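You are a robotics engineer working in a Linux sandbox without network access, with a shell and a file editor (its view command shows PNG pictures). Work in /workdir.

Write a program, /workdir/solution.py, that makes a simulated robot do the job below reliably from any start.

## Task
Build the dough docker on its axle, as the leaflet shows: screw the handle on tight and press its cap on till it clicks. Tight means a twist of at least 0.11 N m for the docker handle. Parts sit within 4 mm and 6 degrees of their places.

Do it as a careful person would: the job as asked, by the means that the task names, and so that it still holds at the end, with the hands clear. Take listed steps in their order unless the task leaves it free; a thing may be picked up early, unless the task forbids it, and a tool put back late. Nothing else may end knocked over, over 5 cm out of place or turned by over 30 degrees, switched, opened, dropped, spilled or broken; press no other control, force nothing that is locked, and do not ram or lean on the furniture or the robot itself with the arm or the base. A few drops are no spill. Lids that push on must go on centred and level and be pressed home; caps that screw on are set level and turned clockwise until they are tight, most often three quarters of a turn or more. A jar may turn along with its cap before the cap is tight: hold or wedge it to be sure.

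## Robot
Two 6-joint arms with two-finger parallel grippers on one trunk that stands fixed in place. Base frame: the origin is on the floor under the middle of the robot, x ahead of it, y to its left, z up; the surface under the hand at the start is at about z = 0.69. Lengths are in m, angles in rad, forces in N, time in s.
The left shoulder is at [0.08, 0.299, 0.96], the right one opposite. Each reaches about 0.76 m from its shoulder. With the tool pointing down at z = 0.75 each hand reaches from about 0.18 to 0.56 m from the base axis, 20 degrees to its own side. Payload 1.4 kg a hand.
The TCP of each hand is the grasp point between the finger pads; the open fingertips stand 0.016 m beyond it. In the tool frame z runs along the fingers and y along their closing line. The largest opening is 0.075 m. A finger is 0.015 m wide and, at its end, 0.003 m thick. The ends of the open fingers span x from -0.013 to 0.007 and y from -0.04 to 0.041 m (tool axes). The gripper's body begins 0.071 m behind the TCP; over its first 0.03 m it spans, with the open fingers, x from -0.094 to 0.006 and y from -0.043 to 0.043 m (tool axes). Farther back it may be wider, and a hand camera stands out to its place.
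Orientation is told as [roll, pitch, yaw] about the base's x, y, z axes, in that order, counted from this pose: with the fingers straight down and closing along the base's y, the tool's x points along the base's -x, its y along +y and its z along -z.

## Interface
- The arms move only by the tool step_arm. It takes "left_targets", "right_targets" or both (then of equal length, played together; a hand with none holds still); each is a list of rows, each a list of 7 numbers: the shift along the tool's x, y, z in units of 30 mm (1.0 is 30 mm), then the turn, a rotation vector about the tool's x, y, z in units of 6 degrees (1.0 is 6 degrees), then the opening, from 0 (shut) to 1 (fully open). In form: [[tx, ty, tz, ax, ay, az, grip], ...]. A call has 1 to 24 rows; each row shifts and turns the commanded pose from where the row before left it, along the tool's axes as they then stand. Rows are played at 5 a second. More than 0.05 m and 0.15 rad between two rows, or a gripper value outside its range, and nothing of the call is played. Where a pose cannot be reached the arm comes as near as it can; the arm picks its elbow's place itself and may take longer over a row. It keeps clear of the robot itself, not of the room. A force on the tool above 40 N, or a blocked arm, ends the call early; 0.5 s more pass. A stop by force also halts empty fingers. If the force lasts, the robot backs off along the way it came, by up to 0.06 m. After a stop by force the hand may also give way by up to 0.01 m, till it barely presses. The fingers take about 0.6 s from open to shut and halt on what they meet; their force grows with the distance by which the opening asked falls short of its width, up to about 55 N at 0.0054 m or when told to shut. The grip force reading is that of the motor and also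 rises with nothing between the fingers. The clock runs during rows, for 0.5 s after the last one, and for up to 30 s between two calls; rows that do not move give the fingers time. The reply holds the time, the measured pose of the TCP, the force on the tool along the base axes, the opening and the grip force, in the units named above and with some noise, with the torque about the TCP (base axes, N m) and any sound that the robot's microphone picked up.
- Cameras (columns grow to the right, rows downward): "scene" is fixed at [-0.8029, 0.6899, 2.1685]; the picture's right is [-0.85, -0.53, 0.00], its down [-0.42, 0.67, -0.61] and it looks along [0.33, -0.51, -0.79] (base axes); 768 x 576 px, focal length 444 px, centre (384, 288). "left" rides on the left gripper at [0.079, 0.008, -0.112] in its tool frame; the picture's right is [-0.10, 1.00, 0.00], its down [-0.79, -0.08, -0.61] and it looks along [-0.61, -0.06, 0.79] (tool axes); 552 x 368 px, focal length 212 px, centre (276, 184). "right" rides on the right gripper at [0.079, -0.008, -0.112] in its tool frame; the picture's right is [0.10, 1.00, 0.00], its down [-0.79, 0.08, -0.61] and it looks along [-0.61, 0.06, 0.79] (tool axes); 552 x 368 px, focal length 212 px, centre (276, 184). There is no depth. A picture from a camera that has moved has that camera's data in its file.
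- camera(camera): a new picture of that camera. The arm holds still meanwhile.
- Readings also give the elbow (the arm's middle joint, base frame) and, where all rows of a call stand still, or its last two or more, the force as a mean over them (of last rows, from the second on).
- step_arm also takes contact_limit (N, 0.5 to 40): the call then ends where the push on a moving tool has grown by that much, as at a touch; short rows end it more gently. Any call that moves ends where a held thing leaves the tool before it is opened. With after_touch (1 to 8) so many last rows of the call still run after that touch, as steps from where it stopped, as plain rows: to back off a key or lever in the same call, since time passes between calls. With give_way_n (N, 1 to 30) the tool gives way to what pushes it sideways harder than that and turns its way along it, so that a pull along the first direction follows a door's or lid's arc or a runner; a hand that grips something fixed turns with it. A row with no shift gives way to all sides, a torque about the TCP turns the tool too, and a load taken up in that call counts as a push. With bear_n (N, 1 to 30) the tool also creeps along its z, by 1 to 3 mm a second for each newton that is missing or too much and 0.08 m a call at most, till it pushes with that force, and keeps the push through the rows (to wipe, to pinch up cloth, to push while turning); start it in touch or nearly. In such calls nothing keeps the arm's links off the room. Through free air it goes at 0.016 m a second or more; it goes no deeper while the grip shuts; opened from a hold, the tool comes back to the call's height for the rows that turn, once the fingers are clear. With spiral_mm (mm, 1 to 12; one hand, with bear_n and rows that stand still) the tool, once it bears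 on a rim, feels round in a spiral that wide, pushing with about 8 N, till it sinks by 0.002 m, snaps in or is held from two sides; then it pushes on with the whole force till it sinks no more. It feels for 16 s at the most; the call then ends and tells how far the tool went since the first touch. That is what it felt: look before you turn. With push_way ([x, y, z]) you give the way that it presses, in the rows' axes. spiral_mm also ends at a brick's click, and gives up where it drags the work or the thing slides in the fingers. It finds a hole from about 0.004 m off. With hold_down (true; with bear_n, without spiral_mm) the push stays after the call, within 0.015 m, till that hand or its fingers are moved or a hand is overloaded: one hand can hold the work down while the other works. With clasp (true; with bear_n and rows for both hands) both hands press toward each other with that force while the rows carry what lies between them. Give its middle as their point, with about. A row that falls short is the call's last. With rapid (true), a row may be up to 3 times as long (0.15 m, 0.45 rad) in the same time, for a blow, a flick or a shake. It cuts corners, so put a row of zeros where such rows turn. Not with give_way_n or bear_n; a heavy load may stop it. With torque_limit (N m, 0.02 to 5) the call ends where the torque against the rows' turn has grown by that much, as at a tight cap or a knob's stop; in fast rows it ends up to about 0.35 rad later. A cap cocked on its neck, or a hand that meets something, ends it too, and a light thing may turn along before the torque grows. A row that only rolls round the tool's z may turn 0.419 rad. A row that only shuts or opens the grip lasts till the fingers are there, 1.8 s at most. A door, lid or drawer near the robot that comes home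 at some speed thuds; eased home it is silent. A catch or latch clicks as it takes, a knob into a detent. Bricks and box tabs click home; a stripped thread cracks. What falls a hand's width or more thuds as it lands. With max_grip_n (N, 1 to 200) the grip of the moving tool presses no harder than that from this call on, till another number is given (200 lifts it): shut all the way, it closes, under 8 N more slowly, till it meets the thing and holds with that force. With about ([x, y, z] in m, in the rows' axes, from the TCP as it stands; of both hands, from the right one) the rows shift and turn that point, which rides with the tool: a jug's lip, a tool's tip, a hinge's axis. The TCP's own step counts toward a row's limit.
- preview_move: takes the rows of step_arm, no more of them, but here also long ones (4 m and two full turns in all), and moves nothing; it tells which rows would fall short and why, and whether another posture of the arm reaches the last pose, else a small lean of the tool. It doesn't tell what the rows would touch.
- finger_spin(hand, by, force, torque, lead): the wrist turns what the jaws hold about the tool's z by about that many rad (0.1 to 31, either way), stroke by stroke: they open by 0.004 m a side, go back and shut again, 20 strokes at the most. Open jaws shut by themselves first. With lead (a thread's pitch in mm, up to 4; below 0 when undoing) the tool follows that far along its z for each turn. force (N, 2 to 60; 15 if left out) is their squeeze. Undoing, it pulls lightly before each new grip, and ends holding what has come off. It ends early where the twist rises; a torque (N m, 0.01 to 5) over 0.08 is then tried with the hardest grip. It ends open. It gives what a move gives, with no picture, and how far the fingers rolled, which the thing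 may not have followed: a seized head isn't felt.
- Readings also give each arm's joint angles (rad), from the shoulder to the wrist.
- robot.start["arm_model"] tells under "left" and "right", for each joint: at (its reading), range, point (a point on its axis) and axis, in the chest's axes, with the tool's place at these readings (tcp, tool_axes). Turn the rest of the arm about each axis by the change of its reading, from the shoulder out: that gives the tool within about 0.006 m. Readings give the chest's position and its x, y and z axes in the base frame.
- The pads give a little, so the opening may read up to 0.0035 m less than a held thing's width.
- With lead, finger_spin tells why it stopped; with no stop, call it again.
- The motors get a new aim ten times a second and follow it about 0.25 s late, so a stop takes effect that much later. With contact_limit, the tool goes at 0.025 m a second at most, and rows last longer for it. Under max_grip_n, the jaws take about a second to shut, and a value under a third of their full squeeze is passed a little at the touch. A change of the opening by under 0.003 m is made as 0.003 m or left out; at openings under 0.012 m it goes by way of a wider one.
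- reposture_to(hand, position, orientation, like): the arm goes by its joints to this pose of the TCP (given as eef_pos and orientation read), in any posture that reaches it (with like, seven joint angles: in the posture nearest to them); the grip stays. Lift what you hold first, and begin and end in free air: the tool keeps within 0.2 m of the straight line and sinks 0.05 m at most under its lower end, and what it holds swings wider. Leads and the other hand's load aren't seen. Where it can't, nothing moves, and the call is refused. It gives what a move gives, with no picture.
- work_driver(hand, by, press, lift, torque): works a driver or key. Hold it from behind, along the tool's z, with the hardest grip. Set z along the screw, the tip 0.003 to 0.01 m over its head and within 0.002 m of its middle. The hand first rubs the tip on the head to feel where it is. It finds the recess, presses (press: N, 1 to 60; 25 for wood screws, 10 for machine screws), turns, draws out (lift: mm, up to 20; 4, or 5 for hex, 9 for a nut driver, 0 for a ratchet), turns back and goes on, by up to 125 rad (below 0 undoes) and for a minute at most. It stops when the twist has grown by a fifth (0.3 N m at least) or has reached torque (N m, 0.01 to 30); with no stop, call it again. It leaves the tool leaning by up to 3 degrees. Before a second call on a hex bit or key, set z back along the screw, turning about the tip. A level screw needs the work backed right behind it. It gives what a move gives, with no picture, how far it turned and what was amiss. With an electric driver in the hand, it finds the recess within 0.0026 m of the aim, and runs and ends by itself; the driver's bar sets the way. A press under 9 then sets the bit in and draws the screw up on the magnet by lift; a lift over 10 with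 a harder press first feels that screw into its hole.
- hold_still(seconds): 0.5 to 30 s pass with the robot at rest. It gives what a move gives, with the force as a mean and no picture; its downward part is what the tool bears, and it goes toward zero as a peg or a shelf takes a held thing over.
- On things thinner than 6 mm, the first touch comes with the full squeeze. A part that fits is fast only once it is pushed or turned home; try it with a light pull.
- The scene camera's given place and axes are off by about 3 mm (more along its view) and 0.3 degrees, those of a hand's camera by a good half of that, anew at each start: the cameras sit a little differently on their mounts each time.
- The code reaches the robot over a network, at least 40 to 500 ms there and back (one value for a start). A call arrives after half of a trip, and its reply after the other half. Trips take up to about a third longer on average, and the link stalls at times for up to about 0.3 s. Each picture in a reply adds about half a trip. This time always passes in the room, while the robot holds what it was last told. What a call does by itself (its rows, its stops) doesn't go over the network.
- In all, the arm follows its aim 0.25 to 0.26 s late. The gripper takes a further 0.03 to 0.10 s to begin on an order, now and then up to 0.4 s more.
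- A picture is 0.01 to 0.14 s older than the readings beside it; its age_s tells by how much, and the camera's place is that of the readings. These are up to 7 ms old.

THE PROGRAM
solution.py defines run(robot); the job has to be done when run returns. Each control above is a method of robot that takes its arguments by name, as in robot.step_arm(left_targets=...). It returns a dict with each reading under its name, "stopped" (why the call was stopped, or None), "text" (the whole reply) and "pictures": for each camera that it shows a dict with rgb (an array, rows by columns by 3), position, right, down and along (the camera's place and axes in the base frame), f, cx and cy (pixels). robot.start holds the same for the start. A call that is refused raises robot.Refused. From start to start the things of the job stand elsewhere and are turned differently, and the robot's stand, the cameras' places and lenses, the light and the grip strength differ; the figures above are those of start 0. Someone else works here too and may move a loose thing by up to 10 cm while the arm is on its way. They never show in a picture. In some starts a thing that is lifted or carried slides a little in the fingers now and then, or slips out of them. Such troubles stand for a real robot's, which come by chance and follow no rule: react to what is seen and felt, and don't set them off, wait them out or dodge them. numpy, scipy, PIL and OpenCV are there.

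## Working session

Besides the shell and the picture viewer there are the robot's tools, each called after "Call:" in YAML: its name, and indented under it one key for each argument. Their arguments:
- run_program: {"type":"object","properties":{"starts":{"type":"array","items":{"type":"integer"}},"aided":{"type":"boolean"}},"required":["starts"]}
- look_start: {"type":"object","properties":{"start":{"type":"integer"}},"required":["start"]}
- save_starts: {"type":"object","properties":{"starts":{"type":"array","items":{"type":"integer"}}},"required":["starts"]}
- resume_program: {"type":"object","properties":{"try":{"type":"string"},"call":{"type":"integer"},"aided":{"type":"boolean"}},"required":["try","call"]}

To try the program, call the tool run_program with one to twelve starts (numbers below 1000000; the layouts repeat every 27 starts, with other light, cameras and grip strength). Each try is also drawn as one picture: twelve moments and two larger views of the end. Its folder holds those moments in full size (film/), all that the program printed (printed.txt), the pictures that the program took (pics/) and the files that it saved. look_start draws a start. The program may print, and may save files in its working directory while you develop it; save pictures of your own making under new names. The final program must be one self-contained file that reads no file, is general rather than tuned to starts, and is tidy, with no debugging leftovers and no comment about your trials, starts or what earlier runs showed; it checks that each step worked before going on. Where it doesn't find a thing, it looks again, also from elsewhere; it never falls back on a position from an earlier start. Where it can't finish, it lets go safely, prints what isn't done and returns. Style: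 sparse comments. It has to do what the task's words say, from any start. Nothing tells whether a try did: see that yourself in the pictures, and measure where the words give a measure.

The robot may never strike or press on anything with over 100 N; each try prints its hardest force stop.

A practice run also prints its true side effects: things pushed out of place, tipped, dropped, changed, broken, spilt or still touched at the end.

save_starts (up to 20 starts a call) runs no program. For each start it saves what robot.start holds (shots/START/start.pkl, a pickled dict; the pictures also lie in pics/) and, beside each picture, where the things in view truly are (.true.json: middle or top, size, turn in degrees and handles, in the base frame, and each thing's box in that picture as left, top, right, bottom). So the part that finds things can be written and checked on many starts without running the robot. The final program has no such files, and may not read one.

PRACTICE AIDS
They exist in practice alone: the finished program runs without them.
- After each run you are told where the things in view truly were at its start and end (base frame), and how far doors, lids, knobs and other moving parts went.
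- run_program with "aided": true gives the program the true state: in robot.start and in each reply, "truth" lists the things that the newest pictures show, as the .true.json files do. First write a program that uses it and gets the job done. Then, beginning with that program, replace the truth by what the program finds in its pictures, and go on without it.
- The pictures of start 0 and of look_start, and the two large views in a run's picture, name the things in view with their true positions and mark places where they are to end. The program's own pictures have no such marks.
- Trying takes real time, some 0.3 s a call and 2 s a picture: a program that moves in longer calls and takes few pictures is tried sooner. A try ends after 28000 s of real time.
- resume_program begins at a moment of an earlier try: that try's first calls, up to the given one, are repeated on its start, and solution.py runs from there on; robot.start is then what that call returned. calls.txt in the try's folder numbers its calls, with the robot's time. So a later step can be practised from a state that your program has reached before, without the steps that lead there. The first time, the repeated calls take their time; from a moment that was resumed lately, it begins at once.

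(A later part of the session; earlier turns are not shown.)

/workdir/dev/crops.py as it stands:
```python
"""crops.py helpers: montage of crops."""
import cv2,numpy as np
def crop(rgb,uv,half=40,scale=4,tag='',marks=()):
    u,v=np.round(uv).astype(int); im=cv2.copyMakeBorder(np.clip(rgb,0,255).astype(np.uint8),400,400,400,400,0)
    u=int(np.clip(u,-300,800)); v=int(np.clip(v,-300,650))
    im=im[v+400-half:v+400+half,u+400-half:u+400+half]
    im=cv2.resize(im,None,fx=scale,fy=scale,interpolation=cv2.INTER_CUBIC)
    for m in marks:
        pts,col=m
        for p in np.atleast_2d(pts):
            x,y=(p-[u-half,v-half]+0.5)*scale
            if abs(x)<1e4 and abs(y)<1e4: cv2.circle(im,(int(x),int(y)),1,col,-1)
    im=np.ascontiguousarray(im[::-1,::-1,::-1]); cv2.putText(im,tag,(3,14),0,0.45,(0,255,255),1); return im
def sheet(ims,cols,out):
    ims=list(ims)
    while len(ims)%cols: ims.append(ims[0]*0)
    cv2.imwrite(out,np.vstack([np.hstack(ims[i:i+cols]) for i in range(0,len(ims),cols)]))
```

```bash
cd /workdir; cat dev/job.py
```

```text
STACK = ['flange'] + ['wheel', 'spacer'] * 6 + ['wheel', 'flange']
# Opening that the fingers read round each thing, and where it lies between them.
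WIDTHS = {'wheel': 0.0328, 'flange': 0.0385, 'spacer': 0.0248, 'cap': 0.0245, 'handle': 0.0253}
PINCH, CLASP = np.array([0.0005, 0, 0.0135]), np.array([-0.004, 0, 0.0])
PERIODS = {'wheel': PIN_PITCH, 'handle': np.pi / 2}


def half(kind):
    return 0.035 if kind == 'handle' else SHAPES[kind][2] / 2


def radius_of(kind):
    return 0.018 if kind == 'handle' else reach_of(kind)


def opening(kind):
    return 2 * radius_of(kind) + 0.012


def grip_point(kind):
    return CLASP if kind == 'handle' else PINCH


def snap(kind, yaw, spin):
    """The nearest yaw at which the fingers meet a wheel between its pins, or the handle on its flats."""
    if kind not in PERIODS:
        return yaw
    return yaw + wrap(spin + (kind == 'wheel') * PIN_PITCH / 2 - yaw, PERIODS[kind])


class Held:
    """A thing in the fingers: its middle and axes in the tool's frame, with its x along the hand's heading."""

    def __init__(self, kind, p, axes):
        self.kind, self.p, self.axes, self.first = kind, p, axes, None

    def balls(self):
        ends = (-0.02, 0.02) if self.kind == 'handle' else (0.0,)
        return np.array([[*(self.p + z * self.axes[:, 2]), radius_of(self.kind)] for z in ends])

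    def hull(self):
        return self.p + circle(radius_of(self.kind) + 0.003, (-half(self.kind) - 0.002, half(self.kind) + 0.002)) @ self.axes.T

    def lean(self):
        return np.arctan2(-self.axes[0, 2], -self.axes[2, 2])

    def carry(self, p, yaw):
        """The tool pose that holds the thing level at p, as far as the hand can lean."""
        R = rot([0, 0, yaw]) @ self.axes.T @ rot([0, self.lean() - np.clip(self.lean(), -0.1, 0.72), 0])
        return p - R @ self.p, R


class Eyes:
    """Finds the things and keeps the map of them up to date."""

    SURVEY = [(0.35, 0.27, 1.0, 0, 0.15), (0.1, 0.36, 0.99, 0.4, 0.4), (-0.3, 0.25, 0.98, -0.3, 0.05), (-0.45, 0.36, 0.99, 0.4, 0.4),
              (-0.85, 0.3, 1.0, -0.2, 0.2), (-0.8, 0.4, 1.0, 0.5, 0.45), (-0.4, 0.33, 0.99, -0.6, 0.35)]

    def __init__(self, arms, room):
        self.arms, self.room, self.map = arms, room, Map(arms)
        self.tip, self.top = None, COLLAR

    def axis(self, z):
        return np.r_[self.tip.p[:2], z]

    def solid(self, picture, mark, spin=None):
        if picture.shows(mark.p) and norm(mark.p - picture.p) < 0.5:
            find = Outline(picture, mark.kind, mark.p, reach=0.008, spin=spin)
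            self.note('   solid', mark.kind, find.misfit, find.uv - picture.pixels(mark.p))  #D
            if find.misfit < (0.5 if mark.kind == 'handle' else 0.42):
                return [find]
        return []

    def look(self, arm, target=None, most=6):
        """Take a picture, fit the map to it and return what it shows of each mark."""
        picture = arm.shoot()
        finds, block = [], self.room.block
        if arm.held:
            self.inspect(arm, picture)
            picture.hide(picture.tcp + arm.held.hull() @ picture.tool.T)
        if self.tip:
            finds += self.solid(picture, self.tip, 0.0) if self.tip.here else []
            if self.top > COLLAR:
                picture.hide(self.axis(0) + circle(PIN_RADIUS + 0.003, (COLLAR - 0.002, self.top + 0.002)))
            finds += self.solid(picture, block, block.spin)
            picture.hide(self.axis(0) + circle(0.008, (BLOCK, TIP + 0.002)))
            picture.hide(block.p + square(0.039, 0.001, (0.001, -0.043)) @ rot([0, 0, block.spin]).T)
        for mark in self.map.of('handle'):
            finds += self.solid(picture, mark, None if mark is target else mark.spin)
        parts = find_parts(picture, most, target.p if target else None)
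        if target and target.kind in SHAPES:
            find = Find(picture, target.kind, target.p, reach=0.009)
            self.note('   target', find.misfit, find.misfit < 5 and (find.plausible(0.88), find.uv - picture.pixels(target.p)))  #D
            if find.plausible(0.88):
                parts = [find] + [f for f in parts if norm(f.p - find.p) > 0.015]
        finds += [f for f in parts if self.tip or f.misfit < 0.64]
        pairs = self.map.match(picture, finds)
        for i, find in enumerate(finds):
            if i not in pairs and find.kind in SHAPES and find.misfit < 0.64:
                pairs[i] = self.map.add(find.kind, find.p)
                self.note('   new', find.kind, find.p, find.misfit)  #D
        for i, mark in pairs.items():
            self.map.record(picture, mark, finds[i])
        self.map.keep(picture)
        self.note('look', arm.side, len(finds), len(pairs), picture.error.std() if pairs else '')  #D
        return {mark: finds[i] for i, mark in pairs.items()}

    def inspect(self, arm, picture):
        """Measure how the thing lies in the fingers now."""
        held, p, R = arm.held, picture.tcp, picture.tool
        if held.kind == 'handle':
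            start, axes = held.first or (held.p, held.axes)
            find = Outline(picture, 'handle', p + R @ start, R @ axes, reach=0.02, spin=0.0, hinge=R[:, 1])
        else:
            find = Find(picture, held.kind, p + R @ held.p, R @ held.axes, spin=PIN_PITCH / 2)
            full = Find(picture, held.kind, p + R @ held.p, R @ held.axes, reach=0.01, depth=True, hinge=R[:, 1])  #D
            self.note('   full', full.misfit, ((full.p - p) @ R - held.p) @ held.axes * 1e3, turn_of(held.axes.T @ R.T @ full.up)[1], full.spin)  #D
        self.note('   held', find.misfit, ((find.p - p) @ R - held.p) @ held.axes * 1e3, turn_of(held.axes.T @ R.T @ find.up)[1], find.spin, 'w', arm.width, self.truth(find.p))  #D
        held.p, held.axes = (find.p - p) @ R, R.T @ find.up
        if held.kind == 'wheel':
            held.axes = held.axes @ rot([0, 0, wrap(find.spin - PIN_PITCH / 2, PIN_PITCH)])
        held.first = held.first or (held.p, held.axes)

    def survey(self):
        for arm in self.arms:
            self.room.travel(arm, np.r_[arm.q[0], Room.TUCKED, 1.57, 0])
            self.room.park(arm)
        for arm, side in zip(self.arms, (1, -1)):
            for bearing, out, z, turn, lean in self.SURVEY:
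                q = arm.solve(np.r_[(arm.base + out * heading(side * bearing))[:2], z], tool(side * (bearing + turn), lean))
                if q is not None:
                    self.room.travel(arm, q)
                    self.look(arm, most=40)
            self.room.park(arm)
        self.map.adjust(2)
        pictures = self.map.pictures
        block = self.locate(pictures, 'block', *scan(pictures, 'rod', BLOCK, circle(0.03, [0], 6)))
        self.tip = block and self.locate(pictures, 'tip', np.r_[block.p[:2], TIP], 1.0)
        if not self.tip:
            raise Trouble('the axle was not found')
        self.room.block = block
        self.room.posts['axle'] = (self.tip.p, 0.012, TIP)
        self.find_handle(pictures)

    def locate(self, pictures, kind, p, score):
        """A new mark for a solid, if the pictures agree on it."""
        finds = [(picture, Outline(picture, kind, p, reach=0.008, spin=0.0 if kind == 'tip' else None))
                 for picture in pictures if score > 0.05 and picture.shows(p) and norm(p - picture.p) < 0.55]
        self.note('locate', kind, p, score, [(round(float(f.misfit), 2), *map(float, (f.p - p)[:2].round(3))) for _, f in finds])  #D
        finds = [(picture, f) for picture, f in finds if f.misfit < (0.5 if kind == 'handle' else 0.42)]
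        if len(finds) < 2:
            return None
        mark = self.map.add(kind, p)
        for picture, find in finds:
            self.map.record(picture, mark, find)
        mark.spin = np.angle(sum(np.exp(4j * f.spin) for _, f in finds)) / 4
        self.map.adjust(3)
        return mark

    def find_handle(self, pictures):
        taken = [(m.p, 0.06 if m.kind == 'block' else 0.022) for m in self.map.marks if m.here]
        mark = self.locate(pictures, 'handle', *scan(pictures, 'handle', BOARD + 0.035, np.outer([-0.025, 0, 0.02], UP), taken))
        if mark:
            self.room.posts['handle'] = (mark.p, 0.018, BOARD + 0.07)

    def view(self, arm, p, turn=0.0):
        """Look at a place from near by, if this arm can."""
        bearing = np.arctan2(*(p - arm.base)[1::-1])
        for distance, lean, aside in itertools.product((0.25, 0.35), (0.15, 0.3, 0.45, 0.6), (turn, turn + 0.5, turn - 0.5)):
            R = tool(bearing + aside, lean)
            q = arm.solve(p - distance * tool(bearing + aside, lean + 0.3)[:, 2] - R @ arm.eye, R)
            if q is not None and self.room.clearance(arm, q) > 0.025:
                self.room.park(self.arms[arm is self.arms[0]])
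                self.room.travel(arm, q)
                return self.look(arm, most=40)
        return None

    def search(self, kind, near):
        """Look for a thing that is not in the map, beginning near this place."""
        block = self.room.block
        places = [np.r_[block.p[:2], BOARD] + rot([0, 0, block.spin]) @ [x, y, 0] for x in (-0.1, 0.13) for y in (-0.36, -0.14, 0.14, 0.36)]
        for p in [np.r_[near[:2], BOARD]] + sorted(places, key=lambda p: norm(p - near)):
            count = len(self.map.pictures)
            for turn in (0.4, -0.4):
                for arm in sorted(self.arms, key=lambda a: norm(p - a.base)):
                    if self.view(arm, p, turn) is not None:
                        break
            if kind == 'handle':
                self.find_handle(self.map.pictures[count:])
            if self.map.of(kind):
                return
        raise Trouble(f'no {kind} was found')

    def forget(self, mark):
        mark.here = False
        self.room.posts.pop(mark.kind, None)


class Job:
    """The steps of the leaflet. The left hand builds; either hand brings things within its reach."""

    def __init__(self, robot):
        self.robot = robot
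        self.left, self.right = self.arms = [Arm(robot, 'left'), Arm(robot, 'right')]
        self.room = Room(self.arms)
        self.eyes = Eyes(self.arms, self.room)
        self.map, self.staged, self.lost = self.eyes.map, None, None
        self.note = self.eyes.note = robot.note  #D
        self.eyes.truth = self.truth = robot.truth_near  #D

    def leeway(self, arm, kind, p, R, lift, but=None):
        """How much room the open hand has from a pose over the board straight up, and the posture at the top."""
        low = arm.solve(p, R)
        high = low if low is None else arm.solve(p + lift * UP, R, low)
        if high is None:
            return -1.0, None
        gaps = [self.room.gaps(arm, q, opening(kind), ['handle'] * (kind == 'handle')) for q in (low, high)]
        gap = np.minimum(gaps[0][0], gaps[1][0])
        balls = hand_balls(opening(kind))
        centres = p + balls[:, :3] @ R.T
        for mark in self.map.marks:
            if mark.here and mark is not but and mark.kind in SHAPES:
                beside = norm(centres[:, :2] - mark.p[:2]) - reach_of(mark.kind)
                gap[:len(balls)] = np.minimum(gap[:len(balls)], outside(beside, centres[:, 2] - BOARD - 0.012) - balls[:, 3] + 0.004)
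        gap[:6] += 0.008
        sight = np.linspace(p + R @ grip_point(kind), p + R @ arm.eye, 8)[1:]
        return min(gap.min(), gaps[0][1][6:].min() + 0.008, self.room.fixed(sight, ['handle']).min() + 0.006), high

    def stance(self, arm, mark, lean):
        """The yaw with the most room for taking a thing at this lean."""
        bearing, best = np.arctan2(*(mark.p - arm.base)[1::-1]), (-1.0, None)
        for yaw in dict.fromkeys(round(snap(mark.kind, bearing + 0.16 * k, mark.spin), 4) for k in sorted(range(-12, 13), key=abs)):
            R = tool(yaw, lean)
            gap = self.leeway(arm, mark.kind, mark.p - R @ grip_point(mark.kind), R, 0.055, mark)[0]
            best = max(best, (gap, yaw), key=lambda b: b[0])
            if gap > 0.02:
                break
        return best

    def plan(self, mark):
        """The arm, yaw and lean with which to take a thing, or None."""
        left, right, lean = self.left, self.right, self.lean_for(mark.kind)
        options = [(left, lean), (left, lean + 0.1), (right, 0.4), (left, 0.3), (left, 0.6), (right, 0.55), (right, 0.25),
                   (left, 0.7), (left, 0.15), (right, 0.7), (left, 0.0), (right, 0.1)]
        best = (0.008, None)
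        for arm, lean in options:
            gap, yaw = self.stance(arm, mark, lean)
            best = max(best, (gap, (arm, yaw, lean)), key=lambda b: b[0])
            if gap > 0.016:
                break
        self.note('plan', mark.kind, mark.p, best[0], best[1] and (best[1][0].side, *map(float, best[1][1:])))  #D
        return best[1]

    def over_axle(self, held):
        """A yaw at which the left hand can do its work on the axle with this grip, or None."""
        arm, eyes = self.left, self.eyes
        if not 0 < held.lean() < 0.7:
            return None
        bearing = np.arctan2(*(eyes.tip.p - arm.base)[1::-1])
        if held.kind == 'handle':
            yaws, turns, heights = bearing + np.pi / 4 + np.array([0, -0.15, 0.15, -0.3]), (0.15, -0.8, -1.75), (TIP + 0.06, TIP + 0.02)
        else:
            yaws = [snap('wheel', bearing - 0.25, self.room.block.spin) + k * PIN_PITCH for k in (0, 1, -1)]
            turns, heights = (0,), (TIP + 0.1, TIP + 0.05) if held.kind == 'cap' else (TIP + 0.035, TIP - 0.065)
        for yaw in yaws:
            postures = (arm.solve(*held.carry(eyes.axis(z), yaw + turn)) for z in heights for turn in turns)
            if all(q is not None and self.room.gaps(arm, q, 0.06, ['axle', 'stack'])[0].min() > 0.012 for q in postures):
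                return yaw
        return None

    def lean_for(self, kind):
        for lean in (0.4, 0.47, 0.54, 0.61):
            if self.over_axle(Held(kind, grip_point(kind), tool(0, lean - 0.04).T)) is not None:
                return lean
        return 0.65

    def sight(self, arm, mark):
        """Where the thing lies as seen from the hand."""
        find = self.eyes.look(arm, mark).get(mark)
        if not find:
            self.eyes.forget(mark)
            self.lost = mark.p
            raise Trouble(f'the {mark.kind} is not where it was')
        return self.map.pictures[-1].hit(find.uv, mark.p[2])

    def pick(self, arm, mark, yaw, lean):
        kind, point, R = mark.kind, grip_point(mark.kind), tool(yaw, lean)
        self.room.park(self.arms[arm is self.left])
        arm.grip = opening(kind) / OPENING
        self.room.travel(arm, arm.solve(mark.p - R @ point + 0.055 * UP, R))
        for height in (0.016, 0.0):
            p = self.sight(arm, mark)
            yaw = snap(kind, yaw, mark.spin)
            R = tool(yaw, lean)
            arm.glide(p - R @ point + height * UP, R, step=0.004 + height / 4)
        self.note('down', (arm.pose()[0] + arm.pose()[1] @ point - p) * 1e3, arm.force)  #D
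        arm.centre(point, p, 0.0012)
        p = self.sight(arm, mark)
        arm.centre(point, p, 0.0012)
        self.note('centred', (arm.pose()[0] + arm.pose()[1] @ point - p) * 1e3, arm.force, self.truth(p))  #D
        at, R = arm.pose()
        arm.jaws(0, max_grip_n=35)
        self.note('shut', arm.width, (arm.pose()[0] - at) * 1e3)  #D
        if abs(arm.width - WIDTHS[kind]) > 0.002:
            mark.failures += 1
            raise Trouble(f'the {kind} was not gripped well')
        self.eyes.forget(mark)
        arm.held = Held(kind, (p - at) @ R * [1, 0, 1], R.T @ rot([0, 0, yaw]))
        arm.move(arm.pose()[0] + 0.055 * UP, R)
        self.eyes.look(arm)

    def free_spots(self, near):
        """Places on the board that are clear of all things, the handiest first."""
        block = self.room.block
        grid = np.mgrid[-0.14:0.141:0.02, -0.38:0.381:0.02, 0:1].reshape(3, -1).T @ rot([0, 0, block.spin]).T
        spots = grid + np.r_[block.p[:2], BOARD]
        for mark in self.map.marks:
            if mark.here:
                spots = spots[norm((spots - mark.p)[:, :2]) > {'block': 0.13, 'wheel': 0.085}.get(mark.kind, 0.07)]
        cost = norm(spots - near) + 2 * np.abs(norm((spots - self.left.base)[:, :2]) - 0.4)
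        return spots[np.argsort(cost)]

    def put(self, arm):
        """Set the held thing down where the left hand can take it well."""
        held = arm.held
        lean = self.lean_for(held.kind)
        for spot in self.free_spots(arm.pose()[0])[:150]:
            p = spot + half(held.kind) * UP
            yaw = np.arctan2(*(p - arm.base)[1::-1])
            gap, q = self.leeway(arm, held.kind, *held.carry(p, yaw), 0.045)
            mark = Mark(held.kind, p, 0)
            mark.spin = yaw + (held.kind == 'wheel') * PIN_PITCH / 2
            if gap > 0.02 and self.stance(self.left, mark, lean)[0] > 0.02:
                break
        else:
            raise Trouble('no free place to set a thing down')
        self.note('put', p, yaw)  #D
        self.room.travel(arm, q)
        self.eyes.look(arm)
        arm.glide(*held.carry(p, yaw), step=0.005, pressing=True)
        self.note('set', (arm.pose()[0] + arm.pose()[1] @ held.p - p) * 1e3, arm.force)  #D
        at, R = arm.pose()
        self.staged = self.map.add(held.kind, np.r_[(at + R @ held.p)[:2], p[2]], (0.004, 0.004, 2e-4))
        self.staged.spin = mark.spin
        arm.release(opening(held.kind))
        arm.move(at + 0.06 * UP, R)
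        if held.kind == 'handle':
            self.room.posts['handle'] = (self.staged.p, 0.018, BOARD + 0.07)
        self.sight(arm, self.staged)

    def fetch(self, kind):
        """Get a thing of this kind into the left hand; returns the yaw for the work on the axle."""
        for _ in range(3):
            if not self.map.of(kind):
                self.eyes.search(kind, self.eyes.tip.p if self.lost is None else self.lost)
            mark = min(self.map.of(kind), key=lambda m: (m.failures, m is not self.staged, norm(m.p - self.eyes.tip.p)))
            plan = self.plan(mark)
            if not plan:
                mark.failures += 1
                raise Trouble(f'a {kind} cannot be reached')
            arm = plan[0]
            self.pick(arm, mark, *plan[1:])
            yaw = self.over_axle(arm.held) if arm is self.left else None
            if yaw is not None:
                return yaw
            self.put(arm)
        raise Trouble(f'the {kind} could not be brought to the axle')

    def hover(self, yaw, z, aside=0.0):
        """Hold the thing centred on the axle with its underside just over this height."""
        arm, eyes, held = self.left, self.eyes, self.left.held
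        low = z + half(held.kind) + 0.005
        q = arm.solve(*held.carry(eyes.axis(low + 0.025), yaw))
        if q is None:
            raise Trouble('the axle is out of reach')
        if norm(arm.pose()[0] + arm.pose()[1] @ held.p - eyes.axis(low)) > 0.04:
            self.room.travel(arm, q)
        else:
            arm.move(*held.carry(eyes.axis(low + 0.025), yaw))
        eyes.look(arm)
        aim = eyes.axis(low) + aside * heading(yaw)
        arm.move(*held.carry(aim, yaw), step=0.005)
        eyes.look(arm)
        miss = arm.centre(held.p, aim)
        self.note('hover', miss * 1e3, aim, eyes.tip.p)  #D
        return aim

    def lower(self, aim, yaw):
        """Take the held thing straight down; returns by how much it stays above the aim."""
        arm = self.left
        p, R = arm.pose()
        arm.glide(aim - R @ arm.held.p, R, step=0.004, pressing=True)
        p, R = arm.pose()
        self.note('lower', aim[2], (p + R @ arm.held.p - aim) * 1e3, arm.force)  #D
        return (p + R @ arm.held.p - aim)[2]

    def thread(self, kind):
        arm, eyes = self.left, self.eyes
        yaw = self.fetch(kind)
        for aside in (0, 0.003, -0.003, 0.005, -0.005):
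            aim = self.hover(yaw, TIP, aside)
            if self.lower(aim - 0.015 * UP, yaw) < 0.005:
                break
        else:
            raise Trouble(f'the {kind} does not go on the axle')
        self.lower(np.r_[aim[:2], max(eyes.top + half(kind) + 0.004, TIP - 0.062)], yaw)
        arm.release(opening(kind))
        p, R = arm.pose()
        arm.move(p - 0.05 * heading(yaw) + 0.01 * UP, R)
        picture = arm.shoot()  #D
        self.note('after', kind, self.truth(eyes.axis(eyes.top + half(kind))))  #D
        eyes.top += 2 * half(kind)
        self.room.posts['stack'] = (eyes.tip.p, PIN_RADIUS, eyes.top)

    def recover(self):
        for arm in self.arms:
            if arm.held:
                self.put(arm)
            else:
                p, R = arm.pose()
                if p[2] < BOARD + 0.06:
                    arm.release(max(arm.width + 0.012, 0.04))
                    arm.move(p + 0.06 * UP, R)

    def attempt(self, step, *what):
        for remaining in range(5, -1, -1):
            try:
                return step(*what)
            except Trouble as trouble:
                self.note('TROUBLE', trouble)  #D
                if not remaining:
                    raise
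                self.recover()

    def build(self):
        self.eyes.survey()
        for m in self.map.marks: self.note(m.kind, m.hits, m.p, m.spin, self.truth(m.p))  #D
        for kind in STACK:
            self.attempt(self.thread, kind)


def run(robot):
    robot = Rec(robot)  #D
    job = Job(robot)
    try:
        job.build()
    except Trouble as trouble:
        print(f'Not done: {trouble}.')
    except Exception:  #D
        import traceback; robot.note(traceback.format_exc())  #D
    robot.save(); print(' ' * 2500)  #D
```

```bash
cd /workdir; cat runs/014_start1/notes.txt | cut -c1-200 | tail -60; cat dev/replay.py; cat dev/pics.py; cat dev/harness.py; cat dev/x1b.py | head -120
```

```text
[37] tip 5 [0.4587 0.0507 0.919 ] 0.0 TRUE wheel d=[ 25.7 -93.3 213. ] yaw 132.0 tilt 0
[37] handle 6 [ 0.5432 -0.273   0.737 ] 0.0483 TRUE handle d=[ 9.2 12.   0. ] yaw -90.0 tilt 0
[37] plan flange [0.3521 0.0822 0.7065] 0.0397 ('left', -0.6407, 0.4)
[40]    target 0.6537 (np.True_, array([-0.6029,  7.4513]))
[40] look left 3 3 4.289
[42]    target 0.5328 (np.True_, array([1.037 , 0.4914]))
[42] look left 2 2 0.5327
[43] down [-6.9907  0.5006  1.4619] [-1.8  0.7  8.4]
[50]    target 0.6297 (np.True_, array([ 1.5359, -2.2625]))
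[50] look left 2 2 1.9465
[56] centred [ 2.8803 -1.1613  1.1858] [-1.  -1.5 14.2] TRUE flange d=[-2.5  8.2  0.4] yaw -90.0 tilt 0
[57] shut 0.0386 [ 0.9051  1.2893 -0.2547]
[61]    full 0.5422 [ 4.195   0.3454 -2.857 ] -0.0266 0.0
[61]    held 0.5579 [-0.2956  0.7823 -0.    ] 0.0 0.2618 w 0.0386 TRUE flange d=[-2.1  8.6  1.2] yaw -88.0 tilt 2
[61] look left 4 4 0.7239
[64]    full 0.7468 [ 6.2642 -0.8526 -4.0449] -0.033 0.0
[64]    held 0.7744 [ 0.023 -0.132  0.   ] 0.0 0.2618 w 0.0386 TRUE flange d=[-0.4 10.3 -0.1] yaw -96.0 tilt 1
[64]    solid tip 0.2515 [-0.7  1.1]
[64]    solid block 0.4146 [-1.   0.4]
[64] look left 8 8 0.5922
[66]    full 0.7812 [ 6.3244 -0.7611 -4.3192] -0.0264 0.0
[66]    held 0.808 [-0.237   0.0529  0.    ] 0.0 0.2618 w 0.0386 TRUE flange d=[ 0.2 11.7  0.3] yaw -96.0 tilt 1
[66]    solid block 0.4118 [-0.   1.5]
[66] look left 6 6 0.4343
[67] hover 0.6345 [0.46   0.0498 0.9285] [0.4601 0.0499 0.919 ]
[68] lower 0.9135 [ 0.3098 -0.2155  2.0279] [ 2.  -1.4  0.5]
[69] lower 0.857 [-0.76    0.7999  0.045 ] [-0.5  0.6  0.4]
[72] after flange TRUE flange d=[ 1.1 10.9 -0. ] yaw -96.0 tilt 0
[72] plan wheel [0.4303 0.1531 0.7066] 0.024 ('left', -0.5461, 0.4)
[72] Traceback (most recent call last):
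  File "solution.py", line 1414, in run
    job.build()
    ~~~~~~~~~^^
  File "solution.py", line 1407, in build
    self.attempt(self.thread, kind)
    ~~~~~~~~~~~~^^^^^^^^^^^^^^^^^^^
  File "solution.py", line 1396, in attempt
    return step(*what)
  File "solution.py", line 1367, in thread
    yaw = self.fetch(kind)
  File "solution.py", line 1330, in fetch
    self.pick(arm, mark, *plan[1:])
    ~~~~~~~~~^^^^^^^^^^^^^^^^^^^^^^
  File "solution.py", line 1258, in pick
    self.room.travel(arm, arm.solve(mark.p - R @ point + 0.055 * UP, R))
    ~~~~~~~~~~~~~~~~^^^^^^^^^^^^^^^^^^^^^^^^^^^^^^^^^^^^^^^^^^^^^^^^^^^^
  File "solution.py", line 921, in travel
    corners = self.route(arm, arm.q, goal, 0.025) or self.route(arm, arm.q, goal, 0.012)
              ~~~~~~~~~~^^^^^^^^^^^^^^^^^^^^^^^^^
  File "solution.py", line 911, in route
    for via in sorted(filter(clear, self.vias(arm, start, goal)), key=lambda q: length(start, q, goal)):
                                    ~~~~~~~~~^^^^^^^^^^^^^^^^^^
  File "solution.py", line 887, in vias
    at[2] = dice.uniform(at[2], max(p[2], to[2], TIP) + 0.07)
            ~~~~~~~~~~~~^^^^^^^^^^^^^^^^^^^^^^^^^^^^^^^^^^^^^
  File "numpy/random/_generator.pyx", line 1098, in numpy.random._generator.Generator.uniform
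  File "numpy/random/_common.pyx", line 635, in numpy.random._common.cont
  File "numpy/random/_common.pyx", line 433, in numpy.random._common.check_constraint
ValueError: high - low < 0

"""replay.py RUN [upto]: runs solution.py against the logged replies (as long as the calls agree)."""
import sys,pickle,numpy as np,cv2
class End(BaseException): pass
class Replay:
    class Refused(Exception): pass
    def __init__(s,run,upto=1e9):
        s.L=pickle.load(open(run+'/log.pkl','rb')); s.start=s.L[0][2]; s.i=0; s.upto=upto
    def __getattr__(s,n):
        def g(**kw):
            s.i+=1
            if s.i>=len(s.L) or s.i>s.upto: raise End('end of log')
            m,k,r=s.L[s.i]
            if m!=n: raise End('call %d differs: %s, logged %s'%(s.i,n,m))
            r=dict(r)
            if r.get('pictures'): r['pictures']={a:dict(c,rgb=cv2.imdecode(c['rgb'],1)) for a,c in r['pictures'].items()}
            return r
        return g
def load(src='/workdir/solution.py'):
    G={'__name__':'sol'}; exec(compile(open(src).read(),src,'exec'),G); G['Rec'].save=lambda s:None; return G
if __name__=='__main__':
    import os,glob
    run=glob.glob('/workdir/runs/%s*'%sys.argv[1])[0]; os.chdir('/tmp'); G=load()
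    try: G['run'](Replay(run,int(sys.argv[2]) if len(sys.argv)>2 else 1e9))
    except End as e: print(e)
"""pics.py RUN out cols scale l,t,r,b calls...: montage of logged pictures (turned upright)."""
import sys,pickle,glob,cv2,numpy as np
run=glob.glob('/workdir/runs/%s*'%sys.argv[1])[0]; L=pickle.load(open(run+'/log.pkl','rb'))
cols=int(sys.argv[3]); sc=float(sys.argv[4]); l,t,r,b=map(int,sys.argv[5].split(',')); ims=[]; ids=[]
for a in sys.argv[6:]:
    if '-' in a: x,y=map(int,a.split('-')); ids+=range(x,min(y+1,len(L)))
    else: ids.append(int(a))
for i in ids:
    if L[i][0]!='camera': continue
    for k,c in L[i][2]['pictures'].items():
        im=cv2.imdecode(c['rgb'],1)[t:b,l:r][::-1,::-1,::-1]
        im=cv2.resize(np.ascontiguousarray(im),None,fx=sc,fy=sc,interpolation=cv2.INTER_CUBIC)
        cv2.putText(im,'%d%s'%(i,k[0]),(3,14),0,0.5,(0,255,255),1); ims.append(im)
while len(ims)%cols: ims.append(ims[0]*0)
cv2.imwrite(sys.argv[2],np.vstack([np.hstack(ims[i:i+cols]) for i in range(0,len(ims),cols)]))
"""Pictures of a logged run with a map fitted to them and tied to the truth."""
import sys,pickle,glob,os,time
sys.path.insert(0,'/workdir/dev')
from crops import *
exec(''.join(open('/workdir/dev/%s.py'%n).read() for n in('core','map','vis','solid')))
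NM={'pin wheel':'wheel','spacer ring':'spacer','end flange':'flange','handle cap':'cap','docker handle':'handle','docker axle':'axle'}
np.set_printoptions(precision=4,suppress=True,linewidth=200)
class Rb: pass
def pictures(run):
    L=pickle.load(open(glob.glob('/workdir/runs/%s*'%run)[0]+'/log.pkl','rb'))
    rb=Rb(); rb.start=L[0][2]; arms=[Arm(rb,'left'),Arm(rb,'right')]; out=[]
    for i,(n,kw,r) in enumerate(L):
        if n=='camera' and kw['camera']!='scene':
            a=arms[kw['camera']=='right']; c=r['pictures'][a.side]
            rb.camera=lambda camera:{'pictures':{camera:dict(c,rgb=cv2.imdecode(c['rgb'],1))}}
            p=a.shoot(); p.i=i; p.width=a.width; p.truth=[dict(t,kind=NM[t['name']]) for t in r.get('truth') or [] if t['name'] in NM]; out.append(p)
        elif n!='start' and 'left_eef_pos' in r or n!='start' and 'right_eef_pos' in r:
            for a in arms:
                if a.side+'_targets' in kw or kw.get('hand')==a.side: a.read(r)
    return arms,out
def calibrated(run):
    f='/tmp/cal_%s.pkl'%run; arms,P=pictures(run)
    if os.path.exists(f): th=pickle.load(open(f,'rb'))
    else:
        M=Map(arms)
        for p in P:
            p.place()
            for t in p.truth:
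                c=np.array(t['centre'])
                if t['kind'] in SHAPES and c[2]<0.712 and not any(norm(m.p-c)<0.0015 for m in M.marks):
                    for m in M.marks:
                        if norm(m.p-c)<0.015: m.here=False
                    c[2]=BOARD+SHAPES[t['kind']][2]/2; M.add(t['kind'],c,(4e-4,4e-4,2e-4))
            F=[f for f in find_parts(p) if p.width>0.045 or norm(f.uv-p.pixels(p.tcp))>45]
            for k,m in M.match(p,F).items(): p.seen.append((m,F[k].uv,0.15+0.6*F[k].misfit))
            M.pictures.append(p); M.adjust(2)
        M.adjust(3); th=[a.theta for a in arms]; pickle.dump(th,open(f,'wb'))
    for a,t in zip(arms,th): a.theta=t
    for p in P: p.place()
    return arms,P
def outline(p,f):
    if isinstance(f,Outline): return f.samples[:,:2],(255,0,0)
    pts=[]
    for c in f.layers:
        m=cv2.resize(c,None,fx=4,fy=4)>0.5; e=m&~cv2.erode(m.astype(np.uint8),np.ones((3,3))).astype(bool)
        pts.append((np.argwhere(e)[::7,::-1]+0.5)/4-0.5+f.patch.uv[0,0])
    return np.vstack(pts),(255,0,0)


NM={'pin wheel':'wheel','spacer ring':'spacer','end flange':'flange','handle cap':'cap'}
PINCH = np.array([0.0005, 0, 0.0135])
class Held:
    def __init__(s, kind, p, up): s.kind, s.p, s.up = kind, p, up
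    def ball(s): return [*s.p, reach_of(s.kind)]
class Job:
    def __init__(s, robot):
        s.robot=robot; s.note=robot.note
        s.left, s.right = s.arms = [Arm(robot,'left'), Arm(robot,'right')]
        s.map=Map(s.arms); s.room=Room(s.arms); s.T={}
        s.truth(robot.start)
    def truth(s, r):
        for t in r.get('truth') or []:
            s.T.setdefault((t['name'],str(t['centre'])),t)
    def look(s, arm, most=40, near=None):
        pic=arm.shoot(); s.truth(s.robot.log[-1][2])
        finds=find_parts(pic,most,near)
        if arm.held: finds=[f for f in finds if norm(f.uv-pic.pixels(pic.tcp+pic.tool@arm.held.p))>45]
        pairs=s.map.match(pic,finds)
        for i,f in enumerate(finds):
            m=pairs.get(i) or s.map.add(f.kind,f.p)
            m.hits+=1; m.spin=f.spin
            pic.seen.append((m,f.uv,0.15+0.6*f.misfit))
        s.map.pictures.append(pic); s.map.adjust(3 if len(s.map.pictures)<15 else 1)
        s.note('look',arm.side,len(finds),'new',len(finds)-len(pairs),'err',np.round(pic.error.std(),2) if finds else '')
        return pic
    def tell(s,*names):
        for t in s.robot.log[-1][2].get('truth') or []:
            if t['name'] in names: s.note('   truth',t['name'],t['centre'],'yaw',t['yaw'],'tilt',t['tilt'],t['foot_top_z'])
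    def survey(s):
        for arm in s.arms:
            s.room.travel(arm,np.r_[arm.q[0],Room.TUCKED,1.57,0])
            s.room.travel(arm,np.r_[-0.5,Room.TUCKED,1.57,0])
        for arm in s.arms:
            sg=1 if arm.side=='left' else -1
            for az,r,z,dy,lean in [(0.35,0.27,1.0,0,0.15),(0.1,0.36,0.99,0.4,0.4),(-0.3,0.25,0.98,-0.3,0.05),(-0.45,0.36,0.99,0.4,0.4),(-0.85,0.3,1.0,-0.2,0.2),(-0.8,0.4,1.0,0.5,0.45),(-0.4,0.33,0.99,-0.6,0.35)]:
                q=arm.solve(np.r_[(arm.base+r*heading(sg*az))[:2],z],tool(sg*(az+dy),lean))
                if q is None: s.note('noik',az); continue
                s.room.travel(arm,q); s.note('q err',(arm.q-q)*1e3); s.look(arm)
            s.room.travel(arm,np.r_[-0.5,Room.TUCKED,1.57,0])
        for m in s.map.marks:
            tt=[t for t in s.T.values() if NM.get(t['name'])==m.kind]
            if not tt: continue
            t=min(tt,key=lambda t:norm(m.p-t['centre']))
            s.note(m.kind,m.hits,m.p,(m.p-t['centre'])*1e3)
            if norm(m.p-t['centre'])<0.03 and m.hits>1:
                m.prior[:2]=t['centre'][:2]; m.spread[:2]=0.0004
        s.map.adjust(4)
        ax=[t for t in s.T.values() if t['name']=='docker axle']
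        s.note(ax)
        if ax: s.axle=np.r_[ax[0]['centre'][:2],0.919]
        else:
            fl=max([t['centre'] for t in s.T.values() if t['name']=='end flange'],key=lambda c:c[1]); s.axle=np.array([fl[0]+0.105,fl[1]-0.035,0.919])
        s.room.axle=s.axle; s.room.posts={'axle':(s.axle,0.03,0.92),'block':(s.axle,0.055,0.75),'handle':(s.axle+[0.075,-0.325,0],0.02,0.775)}
    def stance(s,arm,mark,lean):
        best=None; out=mark.p-arm.base; az=np.arctan2(out[1],out[0]); width=min(2*reach_of(mark.kind)+0.016,OPENING)
        for yaw in az+np.arange(-12,13)*0.15:
            if mark.kind=='wheel': yaw+=wrap(mark.spin+PIN_PITCH/2-yaw,PIN_PITCH)
            R=tool(yaw,lean); q=arm.solve(mark.p-R@PINCH,R)
            if q is None: continue
            q2=arm.solve(mark.p-R@PINCH+0.05*UP,R,q)
            if q2 is None: continue
            c=min(s.room.gaps(arm,k,width)[0].min() for k in (q,q2))
            sc=min(c,0.03)-0.005*abs(yaw-az)
            if best is None or sc>best[0]: best=(sc,yaw,q2,width)
        return best
    def pick(s,arm,mark,lean,force=35):
        sc,yaw,q,width=s.stance(arm,mark,lean); R=tool(yaw,lean)
        s.note('pick',mark.kind,mark.p,'yaw',yaw,'score',sc)
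        arm.grip=width/OPENING; s.room.travel(arm,q); s.look(arm,5,mark.p)
        if mark.kind=='wheel': yaw+=wrap(mark.spin+PIN_PITCH/2-yaw,PIN_PITCH); R=tool(yaw,lean)
        arm.follow(arm.line(mark.p-R@PINCH+0.016*UP,R)); s.look(arm,4,mark.p)
        p,A=arm.pose(); s.note('hover err',(p+A@PINCH-mark.p-0.016*UP)*1e3,turn_of(A@R.T)*1e3)
        arm.follow(arm.line(mark.p-R@PINCH-0.003*UP,R,step=0.005),pressing=True)
        p,A=arm.pose(); s.note('down err',(p+A@PINCH-mark.p)*1e3,turn_of(A@R.T)*1e3,arm.force)
        pic=arm.shoot()
        arm.jaws(0,max_grip_n=force)
        p,A=arm.pose(); s.note('shut',arm.width,arm.reply[arm.side+'_grip_force'],(p+A@PINCH-mark.p)*1e3,arm.force)
        mark.here=False
        loc=(mark.p-p)@A; loc[1]=0
        arm.held=Held(mark.kind,loc,A.T@rot([0,0,mark.spin]))
        arm.follow(arm.line(p+0.05*UP,A))
        s.held(arm)
    def held(s,arm):
        pic=arm.shoot(); h=arm.held
        for fr in (2,3,5):
            f=Find(pic,h.kind,pic.tcp+pic.tool@h.p,pic.tool@h.up,fr)
            s.note('held',fr,'q',f.misfit,'d',((f.p-pic.tcp)@pic.tool-h.p)*1e3,'p',f.p,'up',f.up[:,2],'spin',f.spin)
            if fr==2: new=(f.p-pic.tcp)@pic.tool
        for t in s.robot.log[-1][2].get('truth') or []:
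            if t['centre'][2]>0.725 and NM.get(t['name'])==h.kind: s.note('   truth',t['centre'],t['yaw'],t['tilt'])
        h.p=new; return pic
    def thread(s,arm,yaw,off=(0,0,0)):
        h=arm.held; up=h.up[:,2]
        lean=np.arctan2(-up[0],-up[2]); R=tool(yaw,lean); R=rot(np.cross(R@up,UP))@R
        aim=s.axle+off+(SHAPES[h.kind][2]/2+0.005)*UP
        s.room.travel(arm,arm.solve(aim-R@h.p+0.03*UP,R))
        arm.follow(arm.line(aim-R@h.p,R))
        s.held(arm)
        for i in range(5):
            p,A=arm.pose(); e=aim-p-A@h.p; s.note('over',e*1e3,turn_of(A@R.T)*1e3)
            if norm(e[:2])<0.0005: break
            arm.nudge(e*[1,1,0])
        s.held(arm); s.tell('docker axle')
        for dz in (0.008,0.016,0.03,0.07):
            p,A=arm.pose()
            arm.follow(arm.line(aim-A@h.p-dz*UP,A,step=0.004),pressing=True)
            p,A=arm.pose(); e=p+A@h.p-aim+dz*UP; s.note('down',dz,e*1e3,arm.force)
            s.held(arm); s.tell('docker axle')
            if e[2]>0.006: s.note('JAM'); break
        arm.jaws(min(2*reach_of(h.kind)+0.014,OPENING)); arm.held=None
        p,A=arm.pose()
        arm.follow(arm.line(p-0.05*heading(yaw)+0.01*UP,A)); arm.shoot()
        for t in s.robot.log[-1][2].get('truth') or []:
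            if t['centre'][2]>0.725: s.note('   after',t['name'],t['centre'],t['yaw'],t['tilt'])
```

```bash
cd /workdir; cat dev/x3.py; ls runs; ls runs/014_start1
```

```text
SHAPES['handle']=(0.018,0,0.07)
HG=np.array([-0.004,0,0.0])
def tr(j,name):
    for n,k,r in j.robot.log[::-1]:
        for t in r.get('truth') or []:
            if t['name']==name: return t
def grab(j,arm,c,yaw,lean):
    R=tool(yaw,lean); arm.grip=0.05/OPENING; j.room.posts['handle']=(c,0.018,0.775)
    j.room.travel(arm,arm.solve(c-R@HG+0.075*UP-0.02*heading(yaw),R)); j.look(arm,6)
    arm.follow(arm.line(c-R@HG+0.02*UP-0.02*heading(yaw),R)); j.look(arm,6)
    arm.follow(arm.line(c-R@HG,R)); j.look(arm,6)
    p,A=arm.pose(); j.note('at handle',(p+A@HG-c)*1e3)
    arm.jaws(0,max_grip_n=35); j.room.posts.pop('handle')
    p,A=arm.pose(); loc=(c-p)@A; j.note('shut',arm.width,loc*1e3); loc[1]=0
    arm.held=Held('handle',loc,A.T@rot([0,0,yaw]))
    arm.follow(arm.line(p+0.04*UP,A)); arm.shoot(); j.tell('docker handle'); p,A=arm.pose(); j.note('think',p+A@loc)
def state(j,a,tag):
    p,A=a.pose(); j.note(tag,'p',p+A@HG,'yaw',np.degrees(np.arctan2(A[1,1],A[0,1])-np.pi/2).round(1),'F',a.force,'T',a.torque,'w',a.width)
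def run(robot):
    robot=Rec(robot)
    try:
        j=Job(robot); j.survey(); L,Rt=j.arms
        c=np.array(tr(j,'docker handle')['centre'])
        grab(j,Rt,c,0,0.4)
        spot=np.array([0.31,-0.07,0.737]); h=Rt.held; R=tool(np.pi/4,0.4)
        j.room.travel(Rt,Rt.solve(spot-R@h.p+0.04*UP,R)); j.look(Rt,6)
        Rt.follow(Rt.line(spot-R@h.p-0.002*UP,R,step=0.005),pressing=True); state(j,Rt,'set')
        Rt.jaws(0.05); Rt.held=None; p,A=Rt.pose(); Rt.follow(Rt.line(p+0.07*UP,A)); j.look(Rt,6); j.tell('docker handle')
        t=tr(j,'docker handle'); c=np.array(t['centre']); j.room.posts['handle']=(c,0.018,0.775)
        j.room.travel(Rt,np.r_[-0.5,Room.TUCKED,1.57,0])
        yaw=-np.pi/4+wrap(np.radians(t['yaw'])+np.pi/4,np.pi/2); lean=0.4
        grab(j,L,c,yaw,lean); h=L.held; a=L
        y0=0.3; R=tool(y0,lean); aim=j.axle+0.041*UP
        j.room.travel(a,a.solve(aim-R@h.p+0.02*UP,R)); j.look(a,6)
        a.follow(a.line(aim-R@h.p,R)); j.look(a,6)
        for i in range(5):
            p,A=a.pose(); e=aim-p-A@h.p; j.note('over',e*1e3,turn_of(A@R.T)*1e3)
            if norm(e[:2])<0.0007: break
            a.nudge(e*[1,1,0])
        a.shoot(); j.tell('docker handle','docker axle')
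        for dz in (0.006,0.011,0.016,0.021):
            p,A=a.pose(); a.follow(a.line(aim-A@h.p-dz*UP,A,step=0.003),pressing=True); state(j,a,'down %g'%dz)
            a.shoot(); j.tell('docker handle','docker axle')
        p,A=a.pose(); z0=(p+A@h.p)[2]
        def arc(y1,y2,z,n):
            path=[]; q=a.q
            for yaw in y1+(y2-y1)*np.arange(1,n+1)/n:
                R=tool(yaw,lean); q=a.solve(np.r_[j.axle[:2],z]-R@h.p,R,q); path.append(q)
            return path
        def yawnow():
            A=a.pose()[1]; return wrap(np.arctan2(A[1,1],A[0,1])-np.pi/2)
        for k in range(34):
            z=z0-k*0.0003
            ok=a.follow(arc(y0,y0-np.pi/2,z-0.001,19),pressing=True,torque_limit=0.18); state(j,a,'stroke %d'%k)
            if not ok or k%4==0: a.shoot(); j.tell('docker handle','docker axle')
            if not ok: break
            a.jaws(0.052); a.lead=np.clip(a.lead,-a.band,a.band); a.follow(arc(y0-np.pi/2,y0,z,18)); a.jaws(0)
        def twist(n):
            R=a.pose()[1]
            for i in range(n):
                y=yawnow(); p,A=a.pose(); q=a.q; c=p+A@h.p; path=[]
                for d in (0.01,0.02):
                    Z=rot([0,0,-d]); q=a.solve(c+Z@(p-c),Z@A,q); path.append(q)
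                a.send(a.rows([k+a.lead for k in path]+[path[-1]+a.lead]*2,0.0)); a.lead=path[-1]+a.lead-a.q
                state(j,a,'twist %d'%i); j.note('     lead',a.lead*1e3)
                if i%3==2: a.shoot(); j.tell('docker handle','docker axle')
        twist(3)
        a.jaws(0.052); a.held=None; a.lead=np.clip(a.lead,-a.band,a.band); state(j,a,'open'); p,A=a.pose(); ye=yawnow()
        a.follow(a.line(p-0.04*heading(ye)+0.03*UP,A)); a.shoot(); j.tell('docker handle','docker axle')
        t=tr(j,'docker handle'); top=np.r_[t['centre'][:2],t['foot_top_z'][1]]; hy=np.radians(t['yaw'])
        j.room.posts['axle']=(j.axle,0.03,top[2]); m=j.map.of('cap')[0]; m.p[2]=0.7095; m.prior[2]=0.7095
        j.pick(a,m,0.4); c=a.held
        R=tool(-np.pi/4,0.45); aim=top+0.012*UP
        up=c.up[:,2]; R=tool(-np.pi/4,np.arctan2(-up[0],-up[2]))
        j.room.travel(a,a.solve(aim-R@c.p+0.015*UP,R)); a.follow(a.line(aim-R@c.p,R)); j.held(a)
        for i in range(5):
            p,A=a.pose(); e=aim-p-A@c.p; j.note('over',e*1e3,turn_of(A@R.T)*1e3)
            if norm(e[:2])<0.0007: break
            a.nudge(e*[1,1,0])
        for dz in (0.006,0.01,0.014,0.018):
            p,A=a.pose(); a.follow(a.line(aim-A@c.p-dz*UP,A,step=0.003),pressing=True); state(j,a,'cap down %g'%dz)
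            a.shoot(); j.tell('handle cap','docker handle')
        a.follow(a.line(*a.pose()),pressing=True)
        a.jaws(0.05); a.held=None; a.lead=np.clip(a.lead,-a.band,a.band); p,A=a.pose(); a.follow(a.line(p+0.03*UP,A)); a.shoot(); j.tell('handle cap','docker handle')
        a.jaws(0); R=tool(-np.pi/4,0.4); TIP=np.array([0.003,0,0.017]); ct=np.r_[top[:2],top[2]+0.006]
        a.follow(a.line(ct+0.004*UP-R@TIP,R)); a.shoot()
        for f in (5,10,15,20,25,30):
            A=a.pose()[1]; a.send([[0.0]*7]*8,bear_n=f,push_way=[float(x) for x in -UP@A]); state(j,a,'bear %d'%f); a.shoot(); j.tell('handle cap','docker handle')
        a.lead=np.zeros(6); p,A=a.pose(); a.follow(a.line(p+0.03*UP,A)); a.jaws(0.052); a.shoot(); j.tell('handle cap','docker handle')
        y=y0+wrap(hy-y0+np.pi/4,np.pi/2)-np.pi/4; R=tool(y,lean); cen=top-0.04*UP
        a.follow(a.line(cen-R@h.p-0.03*heading(y)+0.05*UP,R)); a.follow(a.line(cen-R@h.p,R)); a.jaws(0,max_grip_n=200); twist(36)
    except Exception:
        import traceback; robot.note(traceback.format_exc())
    finally:
        robot.save(); print(' '*2500)
003_start0
004_start0
005_start0
005_start1
005_start3
006_start0
007_start0
008_start0
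009_start1
010_start27
011_start27
012_start27
013_start27
014_start1
calls.txt
film
film.png
log.pkl
notes.txt
pics
printed.txt
solution.py
```

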